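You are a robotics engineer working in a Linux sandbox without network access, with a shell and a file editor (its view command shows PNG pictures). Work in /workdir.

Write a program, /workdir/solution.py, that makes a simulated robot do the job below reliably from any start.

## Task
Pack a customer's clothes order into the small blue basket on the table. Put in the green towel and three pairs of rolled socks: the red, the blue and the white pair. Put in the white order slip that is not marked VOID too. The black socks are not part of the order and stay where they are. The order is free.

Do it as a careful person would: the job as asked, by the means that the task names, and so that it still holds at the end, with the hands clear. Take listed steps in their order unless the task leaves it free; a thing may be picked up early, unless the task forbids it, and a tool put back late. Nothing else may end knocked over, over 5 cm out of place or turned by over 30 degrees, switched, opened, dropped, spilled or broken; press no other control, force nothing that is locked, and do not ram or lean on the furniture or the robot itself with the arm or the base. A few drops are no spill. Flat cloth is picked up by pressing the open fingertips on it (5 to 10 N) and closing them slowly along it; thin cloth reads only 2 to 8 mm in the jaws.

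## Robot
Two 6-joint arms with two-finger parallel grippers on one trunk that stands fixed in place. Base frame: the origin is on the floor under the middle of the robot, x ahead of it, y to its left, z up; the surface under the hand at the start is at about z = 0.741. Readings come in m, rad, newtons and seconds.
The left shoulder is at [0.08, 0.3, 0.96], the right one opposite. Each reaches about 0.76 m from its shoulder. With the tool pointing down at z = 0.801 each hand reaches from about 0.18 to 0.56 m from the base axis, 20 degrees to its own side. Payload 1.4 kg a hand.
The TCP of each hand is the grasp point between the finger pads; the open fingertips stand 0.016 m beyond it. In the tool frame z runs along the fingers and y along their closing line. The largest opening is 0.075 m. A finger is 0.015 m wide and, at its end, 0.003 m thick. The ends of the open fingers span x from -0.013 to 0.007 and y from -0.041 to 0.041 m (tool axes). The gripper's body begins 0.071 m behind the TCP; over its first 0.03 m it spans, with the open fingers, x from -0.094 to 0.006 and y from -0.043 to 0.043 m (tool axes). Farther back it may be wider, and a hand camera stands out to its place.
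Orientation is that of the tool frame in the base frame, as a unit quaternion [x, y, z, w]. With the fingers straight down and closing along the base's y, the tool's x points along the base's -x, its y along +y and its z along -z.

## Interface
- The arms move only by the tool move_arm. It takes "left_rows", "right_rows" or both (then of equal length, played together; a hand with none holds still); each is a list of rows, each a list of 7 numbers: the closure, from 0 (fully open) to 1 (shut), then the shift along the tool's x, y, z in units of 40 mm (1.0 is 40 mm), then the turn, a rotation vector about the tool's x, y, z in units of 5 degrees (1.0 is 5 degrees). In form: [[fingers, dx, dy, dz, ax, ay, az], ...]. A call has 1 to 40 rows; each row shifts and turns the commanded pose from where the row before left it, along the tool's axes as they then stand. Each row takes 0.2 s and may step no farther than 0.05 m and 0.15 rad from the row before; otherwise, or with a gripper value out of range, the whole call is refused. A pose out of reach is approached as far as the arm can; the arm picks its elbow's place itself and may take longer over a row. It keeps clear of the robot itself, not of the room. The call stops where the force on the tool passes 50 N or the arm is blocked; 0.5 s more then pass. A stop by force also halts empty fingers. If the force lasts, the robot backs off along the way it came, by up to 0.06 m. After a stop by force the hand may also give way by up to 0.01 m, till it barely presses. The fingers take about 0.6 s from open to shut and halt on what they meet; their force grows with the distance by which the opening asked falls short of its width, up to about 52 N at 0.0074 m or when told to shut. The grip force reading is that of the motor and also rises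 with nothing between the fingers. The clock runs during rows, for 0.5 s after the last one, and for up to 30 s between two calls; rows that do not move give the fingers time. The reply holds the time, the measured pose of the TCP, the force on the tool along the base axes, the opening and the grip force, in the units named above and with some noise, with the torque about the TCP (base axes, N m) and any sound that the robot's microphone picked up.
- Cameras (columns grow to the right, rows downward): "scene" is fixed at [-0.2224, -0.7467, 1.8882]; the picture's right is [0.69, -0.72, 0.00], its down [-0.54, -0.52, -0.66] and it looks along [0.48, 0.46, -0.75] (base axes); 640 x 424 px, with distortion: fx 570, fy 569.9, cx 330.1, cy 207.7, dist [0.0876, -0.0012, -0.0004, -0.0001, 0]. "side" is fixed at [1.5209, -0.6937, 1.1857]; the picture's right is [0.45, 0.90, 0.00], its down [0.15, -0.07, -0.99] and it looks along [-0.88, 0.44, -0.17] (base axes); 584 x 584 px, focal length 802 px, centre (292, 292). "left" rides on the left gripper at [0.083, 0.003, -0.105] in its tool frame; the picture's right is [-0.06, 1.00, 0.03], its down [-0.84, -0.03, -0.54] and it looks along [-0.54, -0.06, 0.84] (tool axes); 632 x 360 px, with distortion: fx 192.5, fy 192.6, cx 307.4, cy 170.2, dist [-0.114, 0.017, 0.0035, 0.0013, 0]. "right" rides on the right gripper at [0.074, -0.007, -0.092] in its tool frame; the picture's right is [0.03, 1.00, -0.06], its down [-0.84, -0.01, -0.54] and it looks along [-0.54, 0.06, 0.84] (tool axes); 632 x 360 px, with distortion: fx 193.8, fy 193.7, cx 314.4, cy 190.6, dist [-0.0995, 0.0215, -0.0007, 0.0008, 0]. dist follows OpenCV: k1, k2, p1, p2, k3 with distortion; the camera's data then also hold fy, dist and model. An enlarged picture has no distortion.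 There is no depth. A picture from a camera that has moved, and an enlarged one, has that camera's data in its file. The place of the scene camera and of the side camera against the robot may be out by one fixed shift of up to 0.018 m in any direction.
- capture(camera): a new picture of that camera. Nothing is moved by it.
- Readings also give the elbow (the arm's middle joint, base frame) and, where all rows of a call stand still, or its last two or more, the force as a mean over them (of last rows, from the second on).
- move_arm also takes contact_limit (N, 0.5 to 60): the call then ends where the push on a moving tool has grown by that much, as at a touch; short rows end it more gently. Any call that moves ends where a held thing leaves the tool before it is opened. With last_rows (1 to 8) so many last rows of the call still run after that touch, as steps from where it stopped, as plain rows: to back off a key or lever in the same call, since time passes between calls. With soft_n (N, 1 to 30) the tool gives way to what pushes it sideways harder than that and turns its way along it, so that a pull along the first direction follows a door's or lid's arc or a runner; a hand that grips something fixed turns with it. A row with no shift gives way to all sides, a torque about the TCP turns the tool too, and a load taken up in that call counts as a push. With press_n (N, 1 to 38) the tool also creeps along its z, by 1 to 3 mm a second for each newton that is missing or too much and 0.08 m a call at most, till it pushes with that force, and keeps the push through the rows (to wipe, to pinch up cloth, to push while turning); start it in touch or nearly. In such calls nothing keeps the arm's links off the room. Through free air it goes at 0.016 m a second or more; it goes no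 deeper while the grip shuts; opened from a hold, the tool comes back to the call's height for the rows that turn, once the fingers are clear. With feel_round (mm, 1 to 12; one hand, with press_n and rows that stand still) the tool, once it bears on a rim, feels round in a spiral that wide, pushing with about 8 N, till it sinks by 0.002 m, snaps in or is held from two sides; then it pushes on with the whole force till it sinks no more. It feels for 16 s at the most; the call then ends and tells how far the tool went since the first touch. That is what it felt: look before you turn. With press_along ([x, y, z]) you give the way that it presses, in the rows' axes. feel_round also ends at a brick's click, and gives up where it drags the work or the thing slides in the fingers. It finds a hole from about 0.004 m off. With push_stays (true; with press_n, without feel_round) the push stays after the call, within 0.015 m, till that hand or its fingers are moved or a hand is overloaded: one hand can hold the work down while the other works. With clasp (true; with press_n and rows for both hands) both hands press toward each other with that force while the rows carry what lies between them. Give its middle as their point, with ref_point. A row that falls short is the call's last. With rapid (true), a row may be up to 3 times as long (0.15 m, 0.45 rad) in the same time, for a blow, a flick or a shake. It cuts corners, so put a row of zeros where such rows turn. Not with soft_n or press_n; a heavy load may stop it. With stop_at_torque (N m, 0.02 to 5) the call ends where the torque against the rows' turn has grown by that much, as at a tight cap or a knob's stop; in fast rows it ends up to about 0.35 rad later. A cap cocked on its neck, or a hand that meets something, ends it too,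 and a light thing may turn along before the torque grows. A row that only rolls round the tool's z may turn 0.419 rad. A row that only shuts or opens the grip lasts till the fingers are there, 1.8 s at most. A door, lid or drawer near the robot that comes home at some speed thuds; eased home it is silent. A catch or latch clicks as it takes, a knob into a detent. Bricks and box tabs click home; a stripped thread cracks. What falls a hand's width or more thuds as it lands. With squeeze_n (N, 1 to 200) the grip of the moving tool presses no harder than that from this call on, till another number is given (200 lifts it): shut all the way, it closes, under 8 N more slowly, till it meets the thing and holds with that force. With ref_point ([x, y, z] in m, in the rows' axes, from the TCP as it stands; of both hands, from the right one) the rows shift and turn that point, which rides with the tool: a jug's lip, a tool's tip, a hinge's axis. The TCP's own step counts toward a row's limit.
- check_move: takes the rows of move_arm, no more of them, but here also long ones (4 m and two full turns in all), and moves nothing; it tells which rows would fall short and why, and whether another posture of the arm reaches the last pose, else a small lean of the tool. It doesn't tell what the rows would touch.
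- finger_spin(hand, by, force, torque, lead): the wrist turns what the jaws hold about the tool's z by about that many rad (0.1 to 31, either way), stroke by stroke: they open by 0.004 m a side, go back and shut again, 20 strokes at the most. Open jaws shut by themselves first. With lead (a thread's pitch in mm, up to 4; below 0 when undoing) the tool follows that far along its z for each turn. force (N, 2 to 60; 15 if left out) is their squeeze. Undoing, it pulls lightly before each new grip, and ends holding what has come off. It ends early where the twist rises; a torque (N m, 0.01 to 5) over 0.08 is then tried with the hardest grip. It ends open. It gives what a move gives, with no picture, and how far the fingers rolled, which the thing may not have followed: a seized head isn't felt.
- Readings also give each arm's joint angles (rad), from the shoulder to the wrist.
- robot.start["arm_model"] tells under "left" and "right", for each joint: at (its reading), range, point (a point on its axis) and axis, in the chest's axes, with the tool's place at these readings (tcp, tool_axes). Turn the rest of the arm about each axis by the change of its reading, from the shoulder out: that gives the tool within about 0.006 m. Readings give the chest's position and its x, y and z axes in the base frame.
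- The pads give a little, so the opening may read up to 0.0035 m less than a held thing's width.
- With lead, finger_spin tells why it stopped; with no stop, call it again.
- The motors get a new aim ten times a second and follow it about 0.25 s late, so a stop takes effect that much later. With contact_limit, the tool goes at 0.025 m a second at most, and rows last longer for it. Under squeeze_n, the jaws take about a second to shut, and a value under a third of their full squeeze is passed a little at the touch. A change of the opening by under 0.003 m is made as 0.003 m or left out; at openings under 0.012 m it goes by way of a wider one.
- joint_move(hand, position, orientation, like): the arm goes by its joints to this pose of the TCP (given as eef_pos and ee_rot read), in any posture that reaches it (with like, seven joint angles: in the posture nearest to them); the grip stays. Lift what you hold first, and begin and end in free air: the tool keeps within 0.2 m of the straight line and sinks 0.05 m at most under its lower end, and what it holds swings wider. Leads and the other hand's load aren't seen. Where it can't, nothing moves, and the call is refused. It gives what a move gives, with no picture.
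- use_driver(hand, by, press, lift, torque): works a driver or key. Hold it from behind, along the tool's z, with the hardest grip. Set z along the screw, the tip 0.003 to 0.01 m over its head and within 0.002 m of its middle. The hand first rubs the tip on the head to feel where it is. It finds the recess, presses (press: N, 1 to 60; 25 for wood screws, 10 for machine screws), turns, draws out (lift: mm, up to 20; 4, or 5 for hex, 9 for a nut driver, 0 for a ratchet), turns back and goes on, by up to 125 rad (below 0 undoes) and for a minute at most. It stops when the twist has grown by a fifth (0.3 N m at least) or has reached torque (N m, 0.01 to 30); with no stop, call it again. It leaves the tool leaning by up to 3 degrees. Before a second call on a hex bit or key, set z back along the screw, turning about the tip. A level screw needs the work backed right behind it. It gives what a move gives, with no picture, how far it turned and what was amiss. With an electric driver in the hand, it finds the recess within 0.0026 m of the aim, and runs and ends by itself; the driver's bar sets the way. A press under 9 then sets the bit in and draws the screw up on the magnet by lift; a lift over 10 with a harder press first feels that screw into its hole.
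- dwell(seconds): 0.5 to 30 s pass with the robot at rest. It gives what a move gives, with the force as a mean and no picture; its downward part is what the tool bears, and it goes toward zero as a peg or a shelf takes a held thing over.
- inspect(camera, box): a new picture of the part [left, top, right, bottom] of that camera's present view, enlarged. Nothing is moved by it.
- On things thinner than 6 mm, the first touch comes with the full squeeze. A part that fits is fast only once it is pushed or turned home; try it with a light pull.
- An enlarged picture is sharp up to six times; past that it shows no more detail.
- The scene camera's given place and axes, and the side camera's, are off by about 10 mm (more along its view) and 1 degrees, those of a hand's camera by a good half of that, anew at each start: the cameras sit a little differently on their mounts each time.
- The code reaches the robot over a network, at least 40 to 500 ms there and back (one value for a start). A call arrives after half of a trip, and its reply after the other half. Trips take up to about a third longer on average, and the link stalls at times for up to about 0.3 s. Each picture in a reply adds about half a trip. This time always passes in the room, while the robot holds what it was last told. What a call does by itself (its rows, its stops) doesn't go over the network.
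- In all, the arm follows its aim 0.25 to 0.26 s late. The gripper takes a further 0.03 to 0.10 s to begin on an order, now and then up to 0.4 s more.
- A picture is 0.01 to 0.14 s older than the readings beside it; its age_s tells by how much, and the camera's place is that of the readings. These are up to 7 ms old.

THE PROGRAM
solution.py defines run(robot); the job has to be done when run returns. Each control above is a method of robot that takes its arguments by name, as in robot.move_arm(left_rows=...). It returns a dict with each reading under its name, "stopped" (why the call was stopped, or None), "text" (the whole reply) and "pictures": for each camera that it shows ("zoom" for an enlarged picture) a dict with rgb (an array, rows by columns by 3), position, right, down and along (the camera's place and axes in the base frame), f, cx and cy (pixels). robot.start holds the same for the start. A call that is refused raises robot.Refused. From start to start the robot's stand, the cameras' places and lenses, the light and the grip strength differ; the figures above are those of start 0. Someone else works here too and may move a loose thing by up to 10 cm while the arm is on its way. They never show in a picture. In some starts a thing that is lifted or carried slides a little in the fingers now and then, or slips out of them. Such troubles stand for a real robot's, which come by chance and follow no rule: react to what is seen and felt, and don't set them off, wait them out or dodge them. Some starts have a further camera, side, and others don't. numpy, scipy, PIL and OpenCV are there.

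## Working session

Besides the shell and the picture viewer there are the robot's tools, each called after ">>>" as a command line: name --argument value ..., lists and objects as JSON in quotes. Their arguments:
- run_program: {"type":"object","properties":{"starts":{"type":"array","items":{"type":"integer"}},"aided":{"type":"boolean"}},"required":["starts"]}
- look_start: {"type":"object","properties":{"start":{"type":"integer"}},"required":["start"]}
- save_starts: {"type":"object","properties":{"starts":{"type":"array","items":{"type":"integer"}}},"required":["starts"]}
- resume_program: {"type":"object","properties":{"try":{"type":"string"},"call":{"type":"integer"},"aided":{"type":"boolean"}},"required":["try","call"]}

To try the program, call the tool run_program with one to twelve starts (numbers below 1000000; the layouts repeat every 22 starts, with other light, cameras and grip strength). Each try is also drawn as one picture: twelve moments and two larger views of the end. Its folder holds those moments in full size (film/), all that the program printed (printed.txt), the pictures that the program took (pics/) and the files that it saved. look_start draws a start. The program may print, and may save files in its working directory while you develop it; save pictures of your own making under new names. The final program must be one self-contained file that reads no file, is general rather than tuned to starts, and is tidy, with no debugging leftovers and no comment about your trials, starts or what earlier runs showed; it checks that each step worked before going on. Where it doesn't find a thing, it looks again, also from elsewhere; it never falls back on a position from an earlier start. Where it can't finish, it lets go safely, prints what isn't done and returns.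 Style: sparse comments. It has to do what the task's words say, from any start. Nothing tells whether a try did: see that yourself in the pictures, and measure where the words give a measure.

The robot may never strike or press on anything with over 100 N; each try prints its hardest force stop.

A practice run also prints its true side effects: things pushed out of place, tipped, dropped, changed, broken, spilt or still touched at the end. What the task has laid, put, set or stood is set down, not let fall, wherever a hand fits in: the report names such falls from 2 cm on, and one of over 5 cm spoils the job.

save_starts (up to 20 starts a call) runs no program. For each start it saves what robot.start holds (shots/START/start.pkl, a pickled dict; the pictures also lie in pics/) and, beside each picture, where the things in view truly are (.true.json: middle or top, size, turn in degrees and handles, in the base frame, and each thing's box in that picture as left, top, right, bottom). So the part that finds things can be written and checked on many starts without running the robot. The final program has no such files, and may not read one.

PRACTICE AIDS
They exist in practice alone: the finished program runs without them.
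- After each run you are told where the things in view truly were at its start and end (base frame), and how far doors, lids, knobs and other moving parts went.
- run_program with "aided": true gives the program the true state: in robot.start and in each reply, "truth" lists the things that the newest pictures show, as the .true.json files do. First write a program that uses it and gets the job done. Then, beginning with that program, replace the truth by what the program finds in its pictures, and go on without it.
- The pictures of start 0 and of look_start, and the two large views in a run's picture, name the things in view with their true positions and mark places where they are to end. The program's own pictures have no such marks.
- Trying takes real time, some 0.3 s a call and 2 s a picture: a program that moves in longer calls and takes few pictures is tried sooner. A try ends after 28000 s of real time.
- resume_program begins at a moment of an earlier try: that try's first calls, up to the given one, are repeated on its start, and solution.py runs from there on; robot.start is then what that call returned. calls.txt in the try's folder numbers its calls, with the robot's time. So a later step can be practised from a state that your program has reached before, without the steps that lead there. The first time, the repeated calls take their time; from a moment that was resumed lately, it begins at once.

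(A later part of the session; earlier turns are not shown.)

>>> run_program --starts '[142197,233124,324051,414978,505905,596832,687759,778686,869613,80540,171467]'

```text
start 142197: the program ran to its end; ended at 313 s after 120 calls; force stops 0; side effects: none; picture: runs/018_start142197/film.png
truly, at the start (base frame, m): order slip middle [0.526, -0.519, 0.673], its own corners [[0.576, -0.567, 0.672], [0.588, -0.488, 0.672], [0.476, -0.47, 0.672], [0.463, -0.55, 0.672]], 100% lying open; small basket middle [0.521, -0.118, 0.766], turned 85.0 degrees; green towel middle [0.545, 0.223, 0.677], its own corners [[0.395, 0.092, 0.675], [0.419, 0.376, 0.675], [0.419, 0.376, 0.68], [0.395, 0.092, 0.68]], 53% lying open; rolled socks middle [0.368, -0.354, 0.695]; rolled socks middle [0.5, -0.365, 0.695]; rolled socks middle [0.358, -0.468, 0.695]; rolled socks middle [0.384, -0.623, 0.695]
truly, at the end (base frame, m): order slip middle [0.557, -0.113, 0.683], its own corners [[0.532, -0.053, 0.687], [0.494, -0.098, 0.677], [0.577, -0.176, 0.677], [0.62, -0.121, 0.677]], 81% lying open; small basket middle [0.521, -0.118, 0.766], turned 85.0 degrees; green towel middle [0.529, -0.133, 0.732], its own corners [[0.461, -0.162, 0.679], [0.506, -0.096, 0.726], [0.506, -0.058, 0.715], [0.458, -0.189, 0.679]], 16% lying open; rolled socks middle [0.565, -0.05, 0.7]; rolled socks middle [0.55, -0.156, 0.7]; rolled socks middle [0.478, -0.091, 0.7]; rolled socks middle [0.384, -0.623, 0.695]
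truly, parts that move: tape holder's roller turns from -3600 (shut) to 3600 (open) degrees: -3600 at the start, -3600 to -3600 on the way, -3600 at the end
The order is packed.

start 233124: the program ran to its end; ended at 317 s after 119 calls; force stops 0; side effects: none; picture: runs/018_start233124/film.png
truly, at the start (base frame, m): order slip middle [0.48, -0.515, 0.743], its own corners [[0.54, -0.567, 0.742], [0.548, -0.476, 0.742], [0.421, -0.464, 0.742], [0.412, -0.554, 0.742]], 100% lying open; small basket middle [0.45, -0.065, 0.85], turned 88.0 degrees; green towel middle [0.455, 0.32, 0.748], its own corners [[0.295, 0.164, 0.745], [0.304, 0.485, 0.745], [0.304, 0.485, 0.752], [0.295, 0.164, 0.752]], 53% lying open; rolled socks middle [0.292, -0.34, 0.769]; rolled socks middle [0.442, -0.344, 0.769]; rolled socks middle [0.289, -0.468, 0.769]; rolled socks middle [0.327, -0.641, 0.769]
truly, at the end (base frame, m): order slip middle [0.428, -0.107, 0.754], its own corners [[0.49, -0.062, 0.755], [0.404, -0.042, 0.754], [0.368, -0.146, 0.757], [0.438, -0.178, 0.758]], 82% lying open; small basket middle [0.45, -0.065, 0.85], turned 88.0 degrees; green towel middle [0.458, -0.076, 0.817], its own corners [[0.454, -0.004, 0.799], [0.466, 0.002, 0.797], [0.479, 0.034, 0.79], [0.451, -0.015, 0.798]], 14% lying open; rolled socks middle [0.445, 0.013, 0.774]; rolled socks middle [0.497, -0.101, 0.774]; rolled socks middle [0.401, -0.093, 0.778]; rolled socks middle [0.327, -0.641, 0.769]
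The order is packed.

start 324051: the program ran to its end; ended at 339 s after 119 calls; force stops 0; side effects: none; picture: runs/018_start324051/film.png
truly, at the start (base frame, m): order slip middle [0.542, -0.498, 0.644], its own corners [[0.594, -0.543, 0.644], [0.602, -0.465, 0.644], [0.491, -0.453, 0.644], [0.483, -0.531, 0.644]], 100% lying open; small basket middle [0.52, -0.106, 0.738], turned 88.0 degrees; green towel middle [0.529, 0.229, 0.648], its own corners [[0.388, 0.094, 0.646], [0.399, 0.373, 0.646], [0.399, 0.373, 0.652], [0.389, 0.094, 0.652]], 53% lying open; rolled socks middle [0.381, -0.344, 0.666]; rolled socks middle [0.511, -0.349, 0.666]; rolled socks middle [0.377, -0.455, 0.666]
truly, at the end (base frame, m): order slip middle [0.54, -0.107, 0.655], its own corners [[0.48, -0.082, 0.648], [0.501, -0.157, 0.65], [0.601, -0.119, 0.666], [0.587, -0.069, 0.653]], 82% lying open; small basket middle [0.52, -0.106, 0.738], turned 88.0 degrees; green towel middle [0.518, -0.118, 0.702], its own corners [[0.531, -0.041, 0.694], [0.62, -0.078, 0.651], [0.619, -0.076, 0.657], [0.527, -0.049, 0.692]], 15% lying open; rolled socks middle [0.552, -0.043, 0.671]; rolled socks middle [0.54, -0.141, 0.671]; rolled socks middle [0.464, -0.075, 0.671]; rolled socks middle [0.408, -0.606, 0.666]
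truly, parts that move: tape holder's roller turns from -3600 (shut) to 3600 (open) degrees: -3600 at the start, -3600 to -3600 on the way, -3600 at the end
The order is packed.

start 414978: the program ran to its end; ended at 305 s after 120 calls; force stops 0; side effects: none; picture: runs/018_start414978/film.png
truly, at the start (base frame, m): order slip middle [0.475, -0.416, 0.688], its own corners [[0.527, -0.465, 0.688], [0.538, -0.383, 0.688], [0.423, -0.367, 0.688], [0.411, -0.449, 0.688]], 100% lying open; small basket middle [0.464, -0.006, 0.786], turned 86.0 degrees; green towel middle [0.483, 0.343, 0.693], its own corners [[0.332, 0.207, 0.691], [0.352, 0.498, 0.691], [0.352, 0.498, 0.696], [0.332, 0.207, 0.696]], 53% lying open; rolled socks middle [0.311, -0.25, 0.712]; rolled socks middle [0.447, -0.259, 0.712]; rolled socks middle [0.303, -0.367, 0.712]; rolled socks middle [0.331, -0.524, 0.712]; folded pyjama trousers middle [0.808, -0.255, 0.789]; clear plastic bag middle [0.832, -0.262, 0.776]; striped scarf middle [0.825, -0.238, 0.828], its own corners [[0.669, -0.231, 0.803], [0.757, -0.098, 0.793], [0.756, -0.097, 0.809], [0.665, -0.23, 0.824]], 26% lying open; folded joggers middle [0.816, -0.253, 0.76]; folded jumper middle [0.812, -0.265, 0.733]; folded vest middle [0.835, -0.256, 0.814]
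truly, at the end (base frame, m): order slip middle [0.47, -0.008, 0.698], its own corners [[0.461, 0.059, 0.693], [0.41, 0.012, 0.695], [0.473, -0.075, 0.699], [0.532, -0.031, 0.693]], 84% lying open; small basket middle [0.464, -0.006, 0.786], turned 86.0 degrees; green towel middle [0.462, -0.042, 0.749], its own corners [[0.419, -0.003, 0.745], [0.438, -0.01, 0.743], [0.43, 0.017, 0.741], [0.346, 0.02, 0.7]], 16% lying open; rolled socks middle [0.466, 0.075, 0.717]; rolled socks middle [0.519, -0.021, 0.719]; rolled socks middle [0.413, -0.009, 0.717]; rolled socks middle [0.331, -0.524, 0.712]
The order is packed.

start 505905: the program ran to its end; ended at 297 s after 122 calls; force stops 0; side effects: none; picture: runs/018_start505905/film.png
truly, at the start (base frame, m): order slip middle [0.487, -0.431, 0.761], its own corners [[0.545, -0.485, 0.761], [0.557, -0.394, 0.761], [0.429, -0.376, 0.761], [0.417, -0.467, 0.761]], 100% lying open; small basket middle [0.474, 0.024, 0.868], turned 86.0 degrees; green towel middle [0.496, 0.411, 0.767], its own corners [[0.328, 0.26, 0.764], [0.35, 0.583, 0.764], [0.35, 0.583, 0.77], [0.329, 0.26, 0.77]], 53% lying open; rolled socks middle [0.305, -0.247, 0.788]; rolled socks middle [0.456, -0.257, 0.788]; rolled socks middle [0.296, -0.376, 0.788]; rolled socks middle [0.328, -0.551, 0.788]
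truly, at the end (base frame, m): order slip middle [0.47, 0.023, 0.771], its own corners [[0.48, 0.1, 0.774], [0.403, 0.058, 0.767], [0.463, -0.051, 0.781], [0.532, -0.018, 0.766]], 91% lying open; small basket middle [0.476, 0.026, 0.868], turned 86.0 degrees; green towel middle [0.457, 0.044, 0.822], its own corners [[0.453, 0.055, 0.8], [0.492, 0.032, 0.78], [0.495, 0.046, 0.786], [0.406, 0.062, 0.77]], 17% lying open; rolled socks middle [0.525, 0.105, 0.793]; rolled socks middle [0.529, -0.001, 0.793]; rolled socks middle [0.426, 0.023, 0.793]; rolled socks middle [0.328, -0.551, 0.788]
The order is packed.

start 596832: the program ran to its end; ended at 324 s after 123 calls; force stops 0; side effects: none; picture: runs/018_start596832/film.png
truly, at the start (base frame, m): order slip middle [0.546, -0.347, 0.67], its own corners [[0.605, -0.386, 0.67], [0.603, -0.305, 0.67], [0.488, -0.307, 0.67], [0.489, -0.389, 0.67]], 100% lying open; small basket middle [0.472, 0.053, 0.77], turned 95.0 degrees; green towel middle [0.437, 0.397, 0.675], its own corners [[0.311, 0.241, 0.673], [0.285, 0.529, 0.673], [0.285, 0.529, 0.678], [0.311, 0.241, 0.678]], 53% lying open; rolled socks middle [0.36, -0.21, 0.694]; rolled socks middle [0.495, -0.198, 0.694]; rolled socks middle [0.371, -0.325, 0.694]; rolled socks middle [0.423, -0.475, 0.694]
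truly, at the end (base frame, m): order slip middle [0.501, 0.061, 0.681], its own corners [[0.455, 0.095, 0.678], [0.455, 0.016, 0.676], [0.566, 0.045, 0.682], [0.535, 0.112, 0.677]], 81% lying open; small basket middle [0.472, 0.053, 0.77], turned 95.0 degrees; green towel middle [0.481, 0.045, 0.738], its own corners [[0.432, 0.1, 0.723], [0.451, 0.059, 0.72], [0.456, 0.087, 0.722], [0.402, 0.09, 0.718]], 16% lying open; rolled socks middle [0.5, 0.113, 0.699]; rolled socks middle [0.514, 0.016, 0.698]; rolled socks middle [0.421, 0.078, 0.698]; rolled socks middle [0.423, -0.475, 0.694]
The order is packed.

start 687759: the program ran to its end; ended at 321 s after 118 calls; force stops 0; side effects: none; picture: runs/018_start687759/film.png
truly, at the start (base frame, m): order slip middle [0.485, -0.455, 0.665], its own corners [[0.538, -0.499, 0.664], [0.544, -0.419, 0.664], [0.431, -0.412, 0.664], [0.425, -0.492, 0.664]], 100% lying open; small basket middle [0.445, -0.059, 0.764], turned 90.0 degrees; green towel middle [0.44, 0.282, 0.669], its own corners [[0.303, 0.139, 0.667], [0.302, 0.423, 0.667], [0.302, 0.423, 0.673], [0.303, 0.139, 0.673]], 53% lying open; rolled socks middle [0.314, -0.306, 0.688]; rolled socks middle [0.446, -0.305, 0.688]; rolled socks middle [0.314, -0.419, 0.688]; rolled socks middle [0.353, -0.57, 0.688]; folded pyjama trousers middle [0.796, -0.276, 0.762]; striped scarf middle [0.812, -0.258, 0.8], its own corners [[0.66, -0.262, 0.776], [0.736, -0.128, 0.766], [0.735, -0.126, 0.781], [0.656, -0.262, 0.796]], 26% lying open; clear plastic bag middle [0.821, -0.28, 0.749]; folded joggers middle [0.804, -0.273, 0.734]; folded jumper middle [0.801, -0.285, 0.708]
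truly, at the end (base frame, m): order slip middle [0.432, -0.087, 0.675], its own corners [[0.437, -0.021, 0.672], [0.373, -0.063, 0.669], [0.437, -0.152, 0.677], [0.485, -0.119, 0.683]], 82% lying open; small basket middle [0.445, -0.059, 0.764], turned 90.0 degrees; green towel middle [0.454, -0.054, 0.728], its own corners [[0.42, -0.082, 0.72], [0.44, -0.066, 0.672], [0.413, -0.037, 0.683], [0.422, -0.097, 0.723]], 14% lying open; rolled socks middle [0.448, 0.012, 0.693]; rolled socks middle [0.497, -0.087, 0.692]; rolled socks middle [0.409, -0.089, 0.694]; rolled socks middle [0.353, -0.57, 0.688]
The order is packed.

start 778686: the program ran to its end; ended at 333 s after 120 calls; force stops 0; side effects: none; picture: runs/018_start778686/film.png
truly, at the start (base frame, m): order slip middle [0.489, -0.431, 0.66], its own corners [[0.545, -0.474, 0.66], [0.548, -0.393, 0.66], [0.434, -0.388, 0.66], [0.43, -0.469, 0.66]], 100% lying open; small basket middle [0.441, -0.032, 0.759], turned 91.0 degrees; green towel middle [0.428, 0.311, 0.665], its own corners [[0.293, 0.164, 0.663], [0.286, 0.45, 0.663], [0.286, 0.45, 0.668], [0.294, 0.164, 0.668]], 53% lying open; rolled socks middle [0.314, -0.284, 0.683]; rolled socks middle [0.448, -0.281, 0.683]; rolled socks middle [0.317, -0.399, 0.683]; rolled socks middle [0.359, -0.55, 0.683]; folded pyjama trousers middle [0.799, -0.244, 0.759]; striped scarf middle [0.815, -0.225, 0.797], its own corners [[0.662, -0.233, 0.772], [0.735, -0.095, 0.763], [0.735, -0.094, 0.778], [0.658, -0.232, 0.793]], 26% lying open; clear plastic bag middle [0.825, -0.249, 0.749]; folded joggers middle [0.808, -0.241, 0.731]; folded jumper middle [0.805, -0.253, 0.704]
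truly, at the end (base frame, m): order slip middle [0.468, -0.011, 0.671], its own corners [[0.438, 0.044, 0.667], [0.404, -0.003, 0.666], [0.493, -0.073, 0.667], [0.532, -0.01, 0.67]], 82% lying open; small basket middle [0.441, -0.032, 0.759], turned 91.0 degrees; green towel middle [0.448, -0.034, 0.713], its own corners [[0.421, -0.078, 0.667], [0.395, -0.062, 0.667], [0.396, -0.038, 0.704], [0.388, -0.08, 0.667]], 15% lying open; rolled socks middle [0.459, 0.054, 0.688]; rolled socks middle [0.463, -0.069, 0.688]; rolled socks middle [0.383, 0.002, 0.688]; rolled socks middle [0.359, -0.55, 0.683]
The order is packed.

start 869613: the program ran to its end; ended at 334 s after 119 calls; force stops 0; side effects: none; picture: runs/018_start869613/film.png
truly, at the start (base frame, m): order slip middle [0.555, -0.449, 0.652], its own corners [[0.611, -0.489, 0.651], [0.611, -0.41, 0.651], [0.499, -0.409, 0.651], [0.498, -0.489, 0.651]], 100% lying open; small basket middle [0.492, -0.059, 0.748], turned 94.0 degrees; green towel middle [0.466, 0.276, 0.656], its own corners [[0.34, 0.128, 0.654], [0.321, 0.408, 0.654], [0.322, 0.408, 0.659], [0.34, 0.128, 0.659]], 53% lying open; rolled socks middle [0.377, -0.312, 0.674]; rolled socks middle [0.508, -0.303, 0.674]; rolled socks middle [0.384, -0.424, 0.674]
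truly, at the end (base frame, m): order slip middle [0.53, -0.054, 0.661], its own corners [[0.514, 0.005, 0.661], [0.47, -0.039, 0.658], [0.55, -0.117, 0.658], [0.59, -0.053, 0.663]], 81% lying open; small basket middle [0.492, -0.059, 0.748], turned 94.0 degrees; green towel middle [0.476, -0.038, 0.701], its own corners [[0.477, -0.019, 0.706], [0.571, -0.021, 0.709], [0.59, -0.012, 0.705], [0.433, -0.027, 0.699]], 19% lying open; rolled socks middle [0.567, -0.016, 0.679]; rolled socks middle [0.528, -0.102, 0.679]; rolled socks middle [0.462, -0.011, 0.679]; rolled socks middle [0.431, -0.571, 0.674]
truly, parts that move: tape holder's roller turns from -3600 (shut) to 3600 (open) degrees: -3600 at the start, -3600 to -3600 on the way, -3600 at the end
The order is packed.

start 80540: the program ran to its end; ended at 324 s after 119 calls; force stops 0; side effects: none; picture: runs/018_start80540/film.png
truly, at the start (base frame, m): order slip middle [0.482, -0.405, 0.686], its own corners [[0.538, -0.45, 0.686], [0.543, -0.368, 0.686], [0.426, -0.36, 0.686], [0.421, -0.443, 0.686]], 100% lying open; small basket middle [0.44, 0.004, 0.786], turned 90.0 degrees; green towel middle [0.432, 0.355, 0.691], its own corners [[0.292, 0.208, 0.688], [0.289, 0.501, 0.688], [0.289, 0.501, 0.694], [0.292, 0.208, 0.694]], 53% lying open; rolled socks middle [0.305, -0.252, 0.71]; rolled socks middle [0.442, -0.251, 0.71]; rolled socks middle [0.306, -0.369, 0.71]; rolled socks middle [0.347, -0.525, 0.71]; folded pyjama trousers middle [0.803, -0.218, 0.787]; clear plastic bag middle [0.829, -0.225, 0.778]; striped scarf middle [0.819, -0.2, 0.827], its own corners [[0.663, -0.205, 0.801], [0.74, -0.065, 0.792], [0.739, -0.064, 0.807], [0.659, -0.204, 0.822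]], 26% lying open; folded joggers middle [0.811, -0.215, 0.759]; folded jumper middle [0.808, -0.228, 0.731]; folded vest middle [0.83, -0.218, 0.812]
truly, at the end (base frame, m): order slip middle [0.454, 0.003, 0.697], its own corners [[0.438, 0.069, 0.696], [0.387, 0.007, 0.691], [0.482, -0.059, 0.7], [0.518, -0.007, 0.708]], 83% lying open; small basket middle [0.44, 0.004, 0.786], turned 90.0 degrees; green towel middle [0.437, -0.003, 0.749], its own corners [[0.392, 0.043, 0.743], [0.405, 0.08, 0.694], [0.449, 0.096, 0.693], [0.36, 0.038, 0.74]], 19% lying open; rolled socks middle [0.497, 0.035, 0.715]; rolled socks middle [0.386, 0.035, 0.715]; rolled socks middle [0.443, -0.046, 0.714]; rolled socks middle [0.347, -0.525, 0.71]
The order is packed.

start 171467: the program ran to its end; ended at 325 s after 122 calls; force stops 0; side effects: none; picture: runs/018_start171467/film.png
truly, at the start (base frame, m): order slip middle [0.507, -0.425, 0.732], its own corners [[0.566, -0.473, 0.731], [0.572, -0.385, 0.731], [0.448, -0.377, 0.731], [0.443, -0.465, 0.731]], 100% lying open; small basket middle [0.463, 0.009, 0.84], turned 90.0 degrees; green towel middle [0.456, 0.381, 0.737], its own corners [[0.306, 0.225, 0.734], [0.304, 0.535, 0.734], [0.304, 0.535, 0.74], [0.306, 0.225, 0.74]], 53% lying open; rolled socks middle [0.32, -0.262, 0.757]; rolled socks middle [0.465, -0.261, 0.757]; rolled socks middle [0.321, -0.386, 0.757]; rolled socks middle [0.364, -0.551, 0.757]
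truly, at the end (base frame, m): order slip middle [0.479, 0.019, 0.743], its own corners [[0.438, 0.079, 0.747], [0.41, 0.007, 0.736], [0.522, -0.038, 0.749], [0.549, 0.031, 0.748]], 84% lying open; small basket middle [0.463, 0.009, 0.84], turned 90.0 degrees; green towel middle [0.457, 0.004, 0.798], its own corners [[0.409, 0.016, 0.787], [0.445, 0.018, 0.783], [0.473, 0.032, 0.75], [0.334, -0.005, 0.739]], 19% lying open; rolled socks middle [0.501, 0.066, 0.762]; rolled socks middle [0.485, -0.049, 0.762]; rolled socks middle [0.416, 0.008, 0.762]; rolled socks middle [0.364, -0.551, 0.757]
The order is packed.
```

```bash
cd /workdir && cat ev.py | head -60; python3 ev.py runs/018_*; ls runs/018_start171467 runs/018_start171467/film; for d in runs/018_*; do echo $d; cat $d/printed.txt | head -8 | cut -c1-160; done
```

```text
"""notable events of runs"""
import sys,re
for d in sys.argv[1:]:
    s=d[5:].replace('start','')+':';nb=0
    for l in open(d+'/log.txt'):
        l=re.sub(' +',' ',l.strip());n=(re.match(r'#\d+',l) or [''])[0]
        if l.startswith('> pack '): s+=' ['+l.split()[2]+']'
        elif l.startswith('> take'): s+=' take'
        elif l.startswith('> search'): s+=' SEARCH'
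        elif l.startswith('> locate') and '[' in s: s+='.'
        elif 'STOP' in l:
            if 'force on the tool changed' in l: s+=' c'
            else: s+=' '+n+' STOP('+l.split('hand):')[1].split(';')[0][:40]+')'
        elif 'TRUE basket' in l:
            nb+=1;s+=' BASKET'+l[11:33] if nb>1 else ''
        elif re.search('REFUSED|Traceback|out of reach|holds False|basket_moved True|draped True|travel False|DROP',l): s+=' '+n+' '+re.search('REFUSED.*|Traceback|out of reach|holds False|basket_moved True|draped True|travel False|DROP.*',l)[0].upper()[:80]
        if re.search('thud|sound',l): s+=' THUD'
    print(s.replace(' [slip] [red] [blue] [white]','').replace('STOP( the held thing left the tool)','L').replace('  TRAVEL FALSE  HOLDS FALSE',''))
runs/018_start171467:
calls.txt
film
film.png
pics
printed.txt
solution.py

runs/018_start171467/film:
00_0s.png
01_22s.png
02_39s.png
03_62s.png
04_89s.png
05_108s.png
06_132s.png
07_162s.png
08_198s.png
09_238s.png
10_271s.png
11_325s.png
runs/018_start142197
The order is packed.
runs/018_start171467
The order is packed.
runs/018_start233124
The order is packed.
runs/018_start324051
The order is packed.
runs/018_start414978
The order is packed.
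runs/018_start505905
The order is packed.
runs/018_start596832
The order is packed.
runs/018_start687759
The order is packed.
runs/018_start778686
The order is packed.
runs/018_start80540
The order is packed.
runs/018_start869613
The order is packed.Traceback (most recent call last):
  File "/workdir/ev.py", line 5, in <module>
    for l in open(d+'/log.txt'):
             ~~~~^^^^^^^^^^^^^^
FileNotFoundError: [Errno 2] No such file or directory: 'runs/018_start142197/log.txt'
```

View /workdir/runs/018_start171467/film.png

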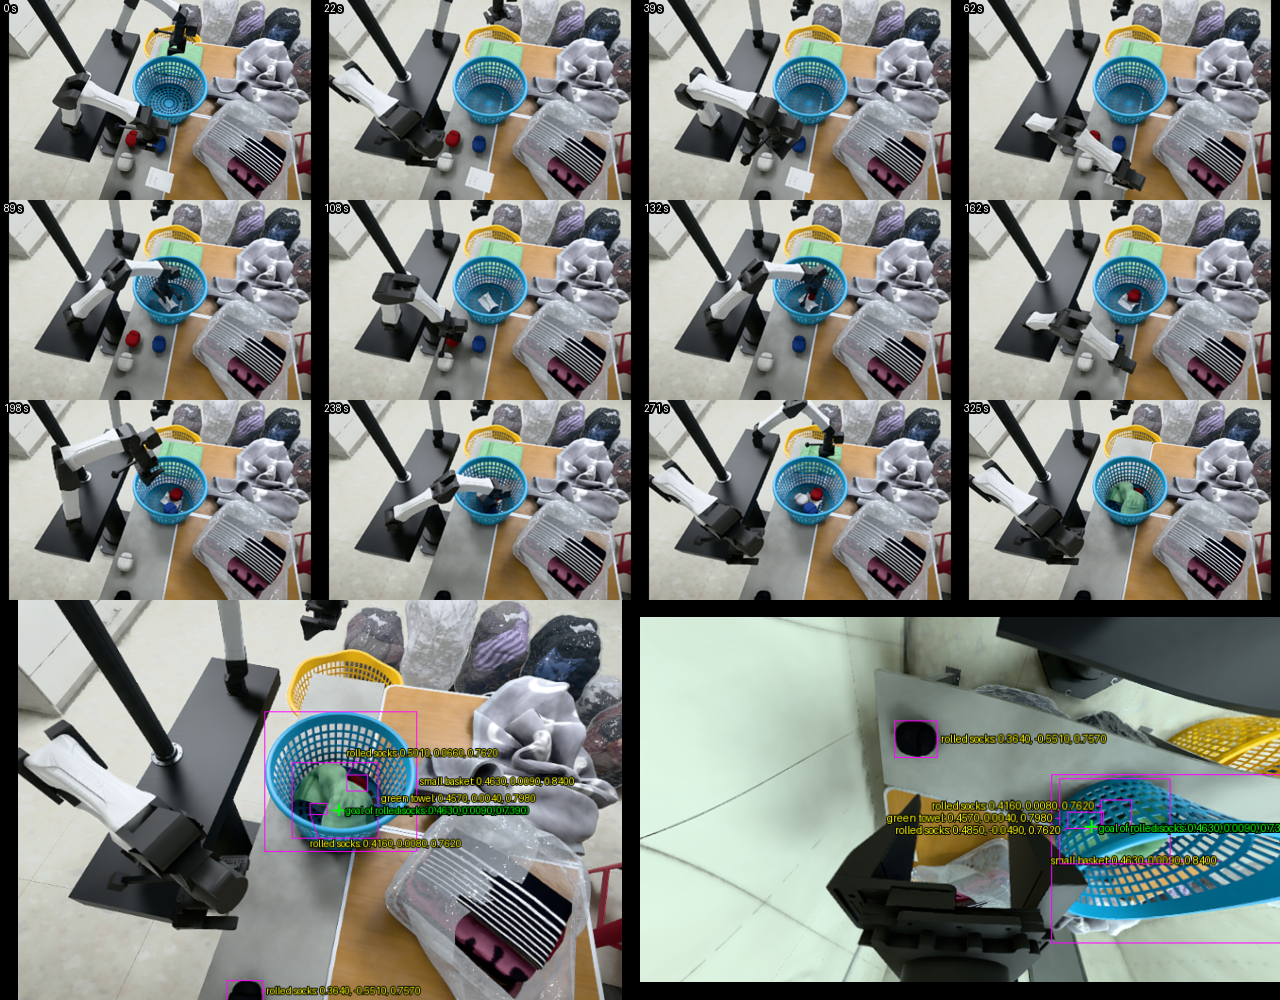

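View /workdir/runs/018_start414978/film.png

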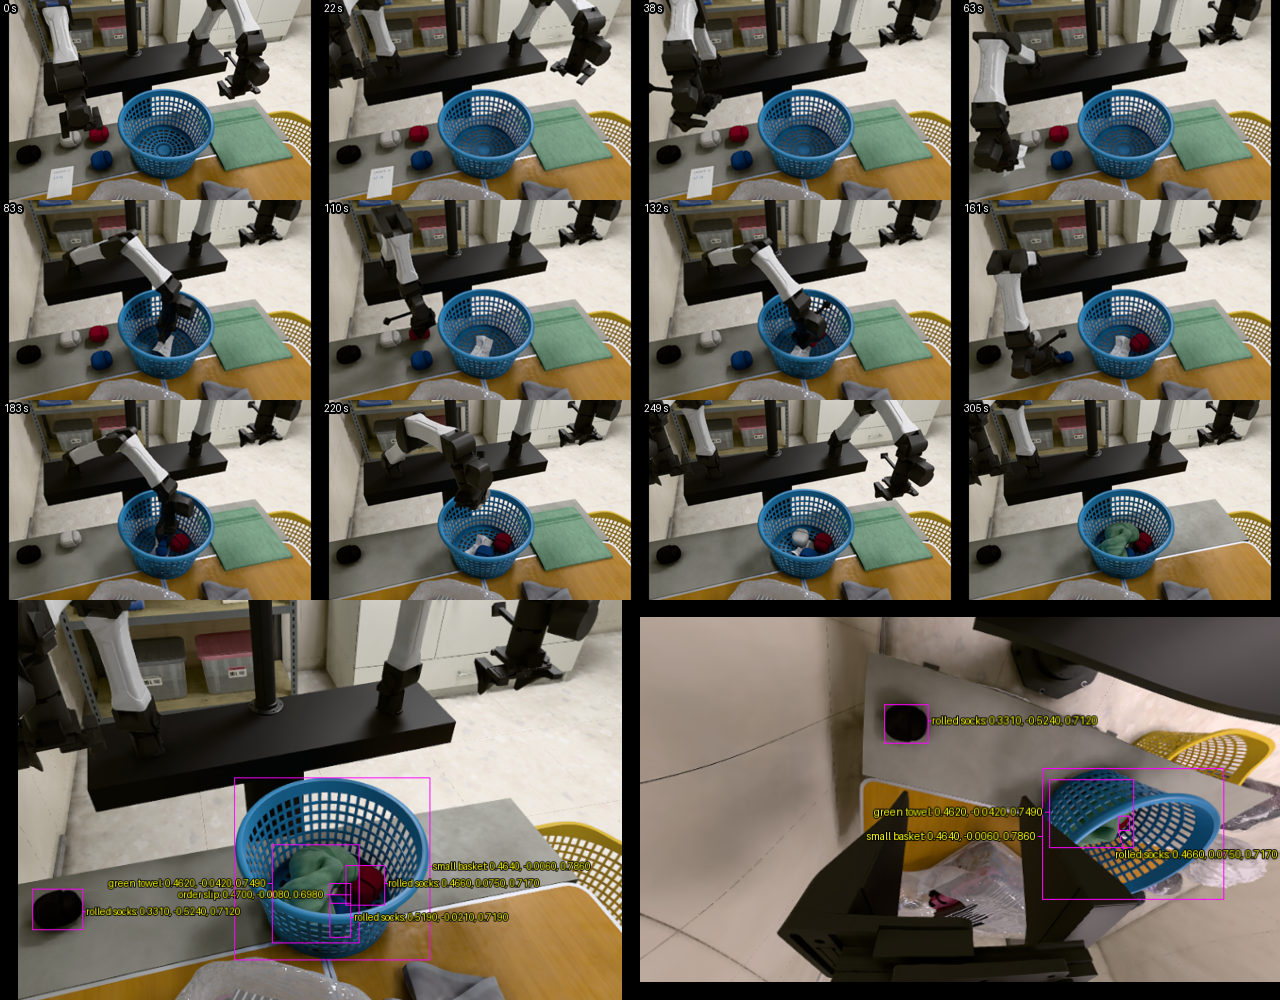

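```bash
cd /workdir && python3 - <<'E'
import glob
from PIL import Image, ImageDraw
ds=sorted(glob.glob('runs/018_*'))
W,H=480,320
m=Image.new('RGB',(W*4,H*3))
for i,d in enumerate(ds):
    f=sorted(glob.glob(d+'/film/11_*'))[0]
    im=Image.open(f).convert('RGB').resize((W,H))
    ImageDraw.Draw(im).text((4,4),d[14:],fill=(255,255,0))
    m.paste(im,(i%4*W,i//4*H))
m.save('v/end18.png')
E
for d in runs/018_*; do echo -n "$d "; cmp $d/solution.py solution.py && echo -n "same "; grep -c -i -E "left the tool|thud" $d/calls.txt; done; head -5 runs/018_start596832/calls.txt | cut -c1-200; grep -n -i "void" solution.py; grep -n "#" solution.py
```

```text
runs/018_start142197 same 0
runs/018_start171467 same 0
runs/018_start233124 same 0
runs/018_start324051 same 0
runs/018_start414978 same 0
runs/018_start505905 same 0
runs/018_start596832 same 0
runs/018_start687759 same 0
runs/018_start778686 same 0
runs/018_start80540 same 0
runs/018_start869613 same 0
1 2.3 s move_arm
2 2.4 s capture
3 4.8 s move_arm
4 4.9 s capture
5 5.2 s capture
553:        """The VOID stamp is bold and dark; the order's print is faint."""
61:        # Six joint offsets, a shift of the arm, and a turn and a shift of its camera.
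293:        # The lens model holds only out to the picture's corners.
809:        # Hovering a little to the camera's side brings the whole thing into its picture.
977:        # The soft arm gives outward under a push, so the push slants inward.
1005:        # A roll that reads this thin is held by its edge only.
1108:        # The slip goes to the bottom and the towel on top; what was hemmed in gets a second turn.
```

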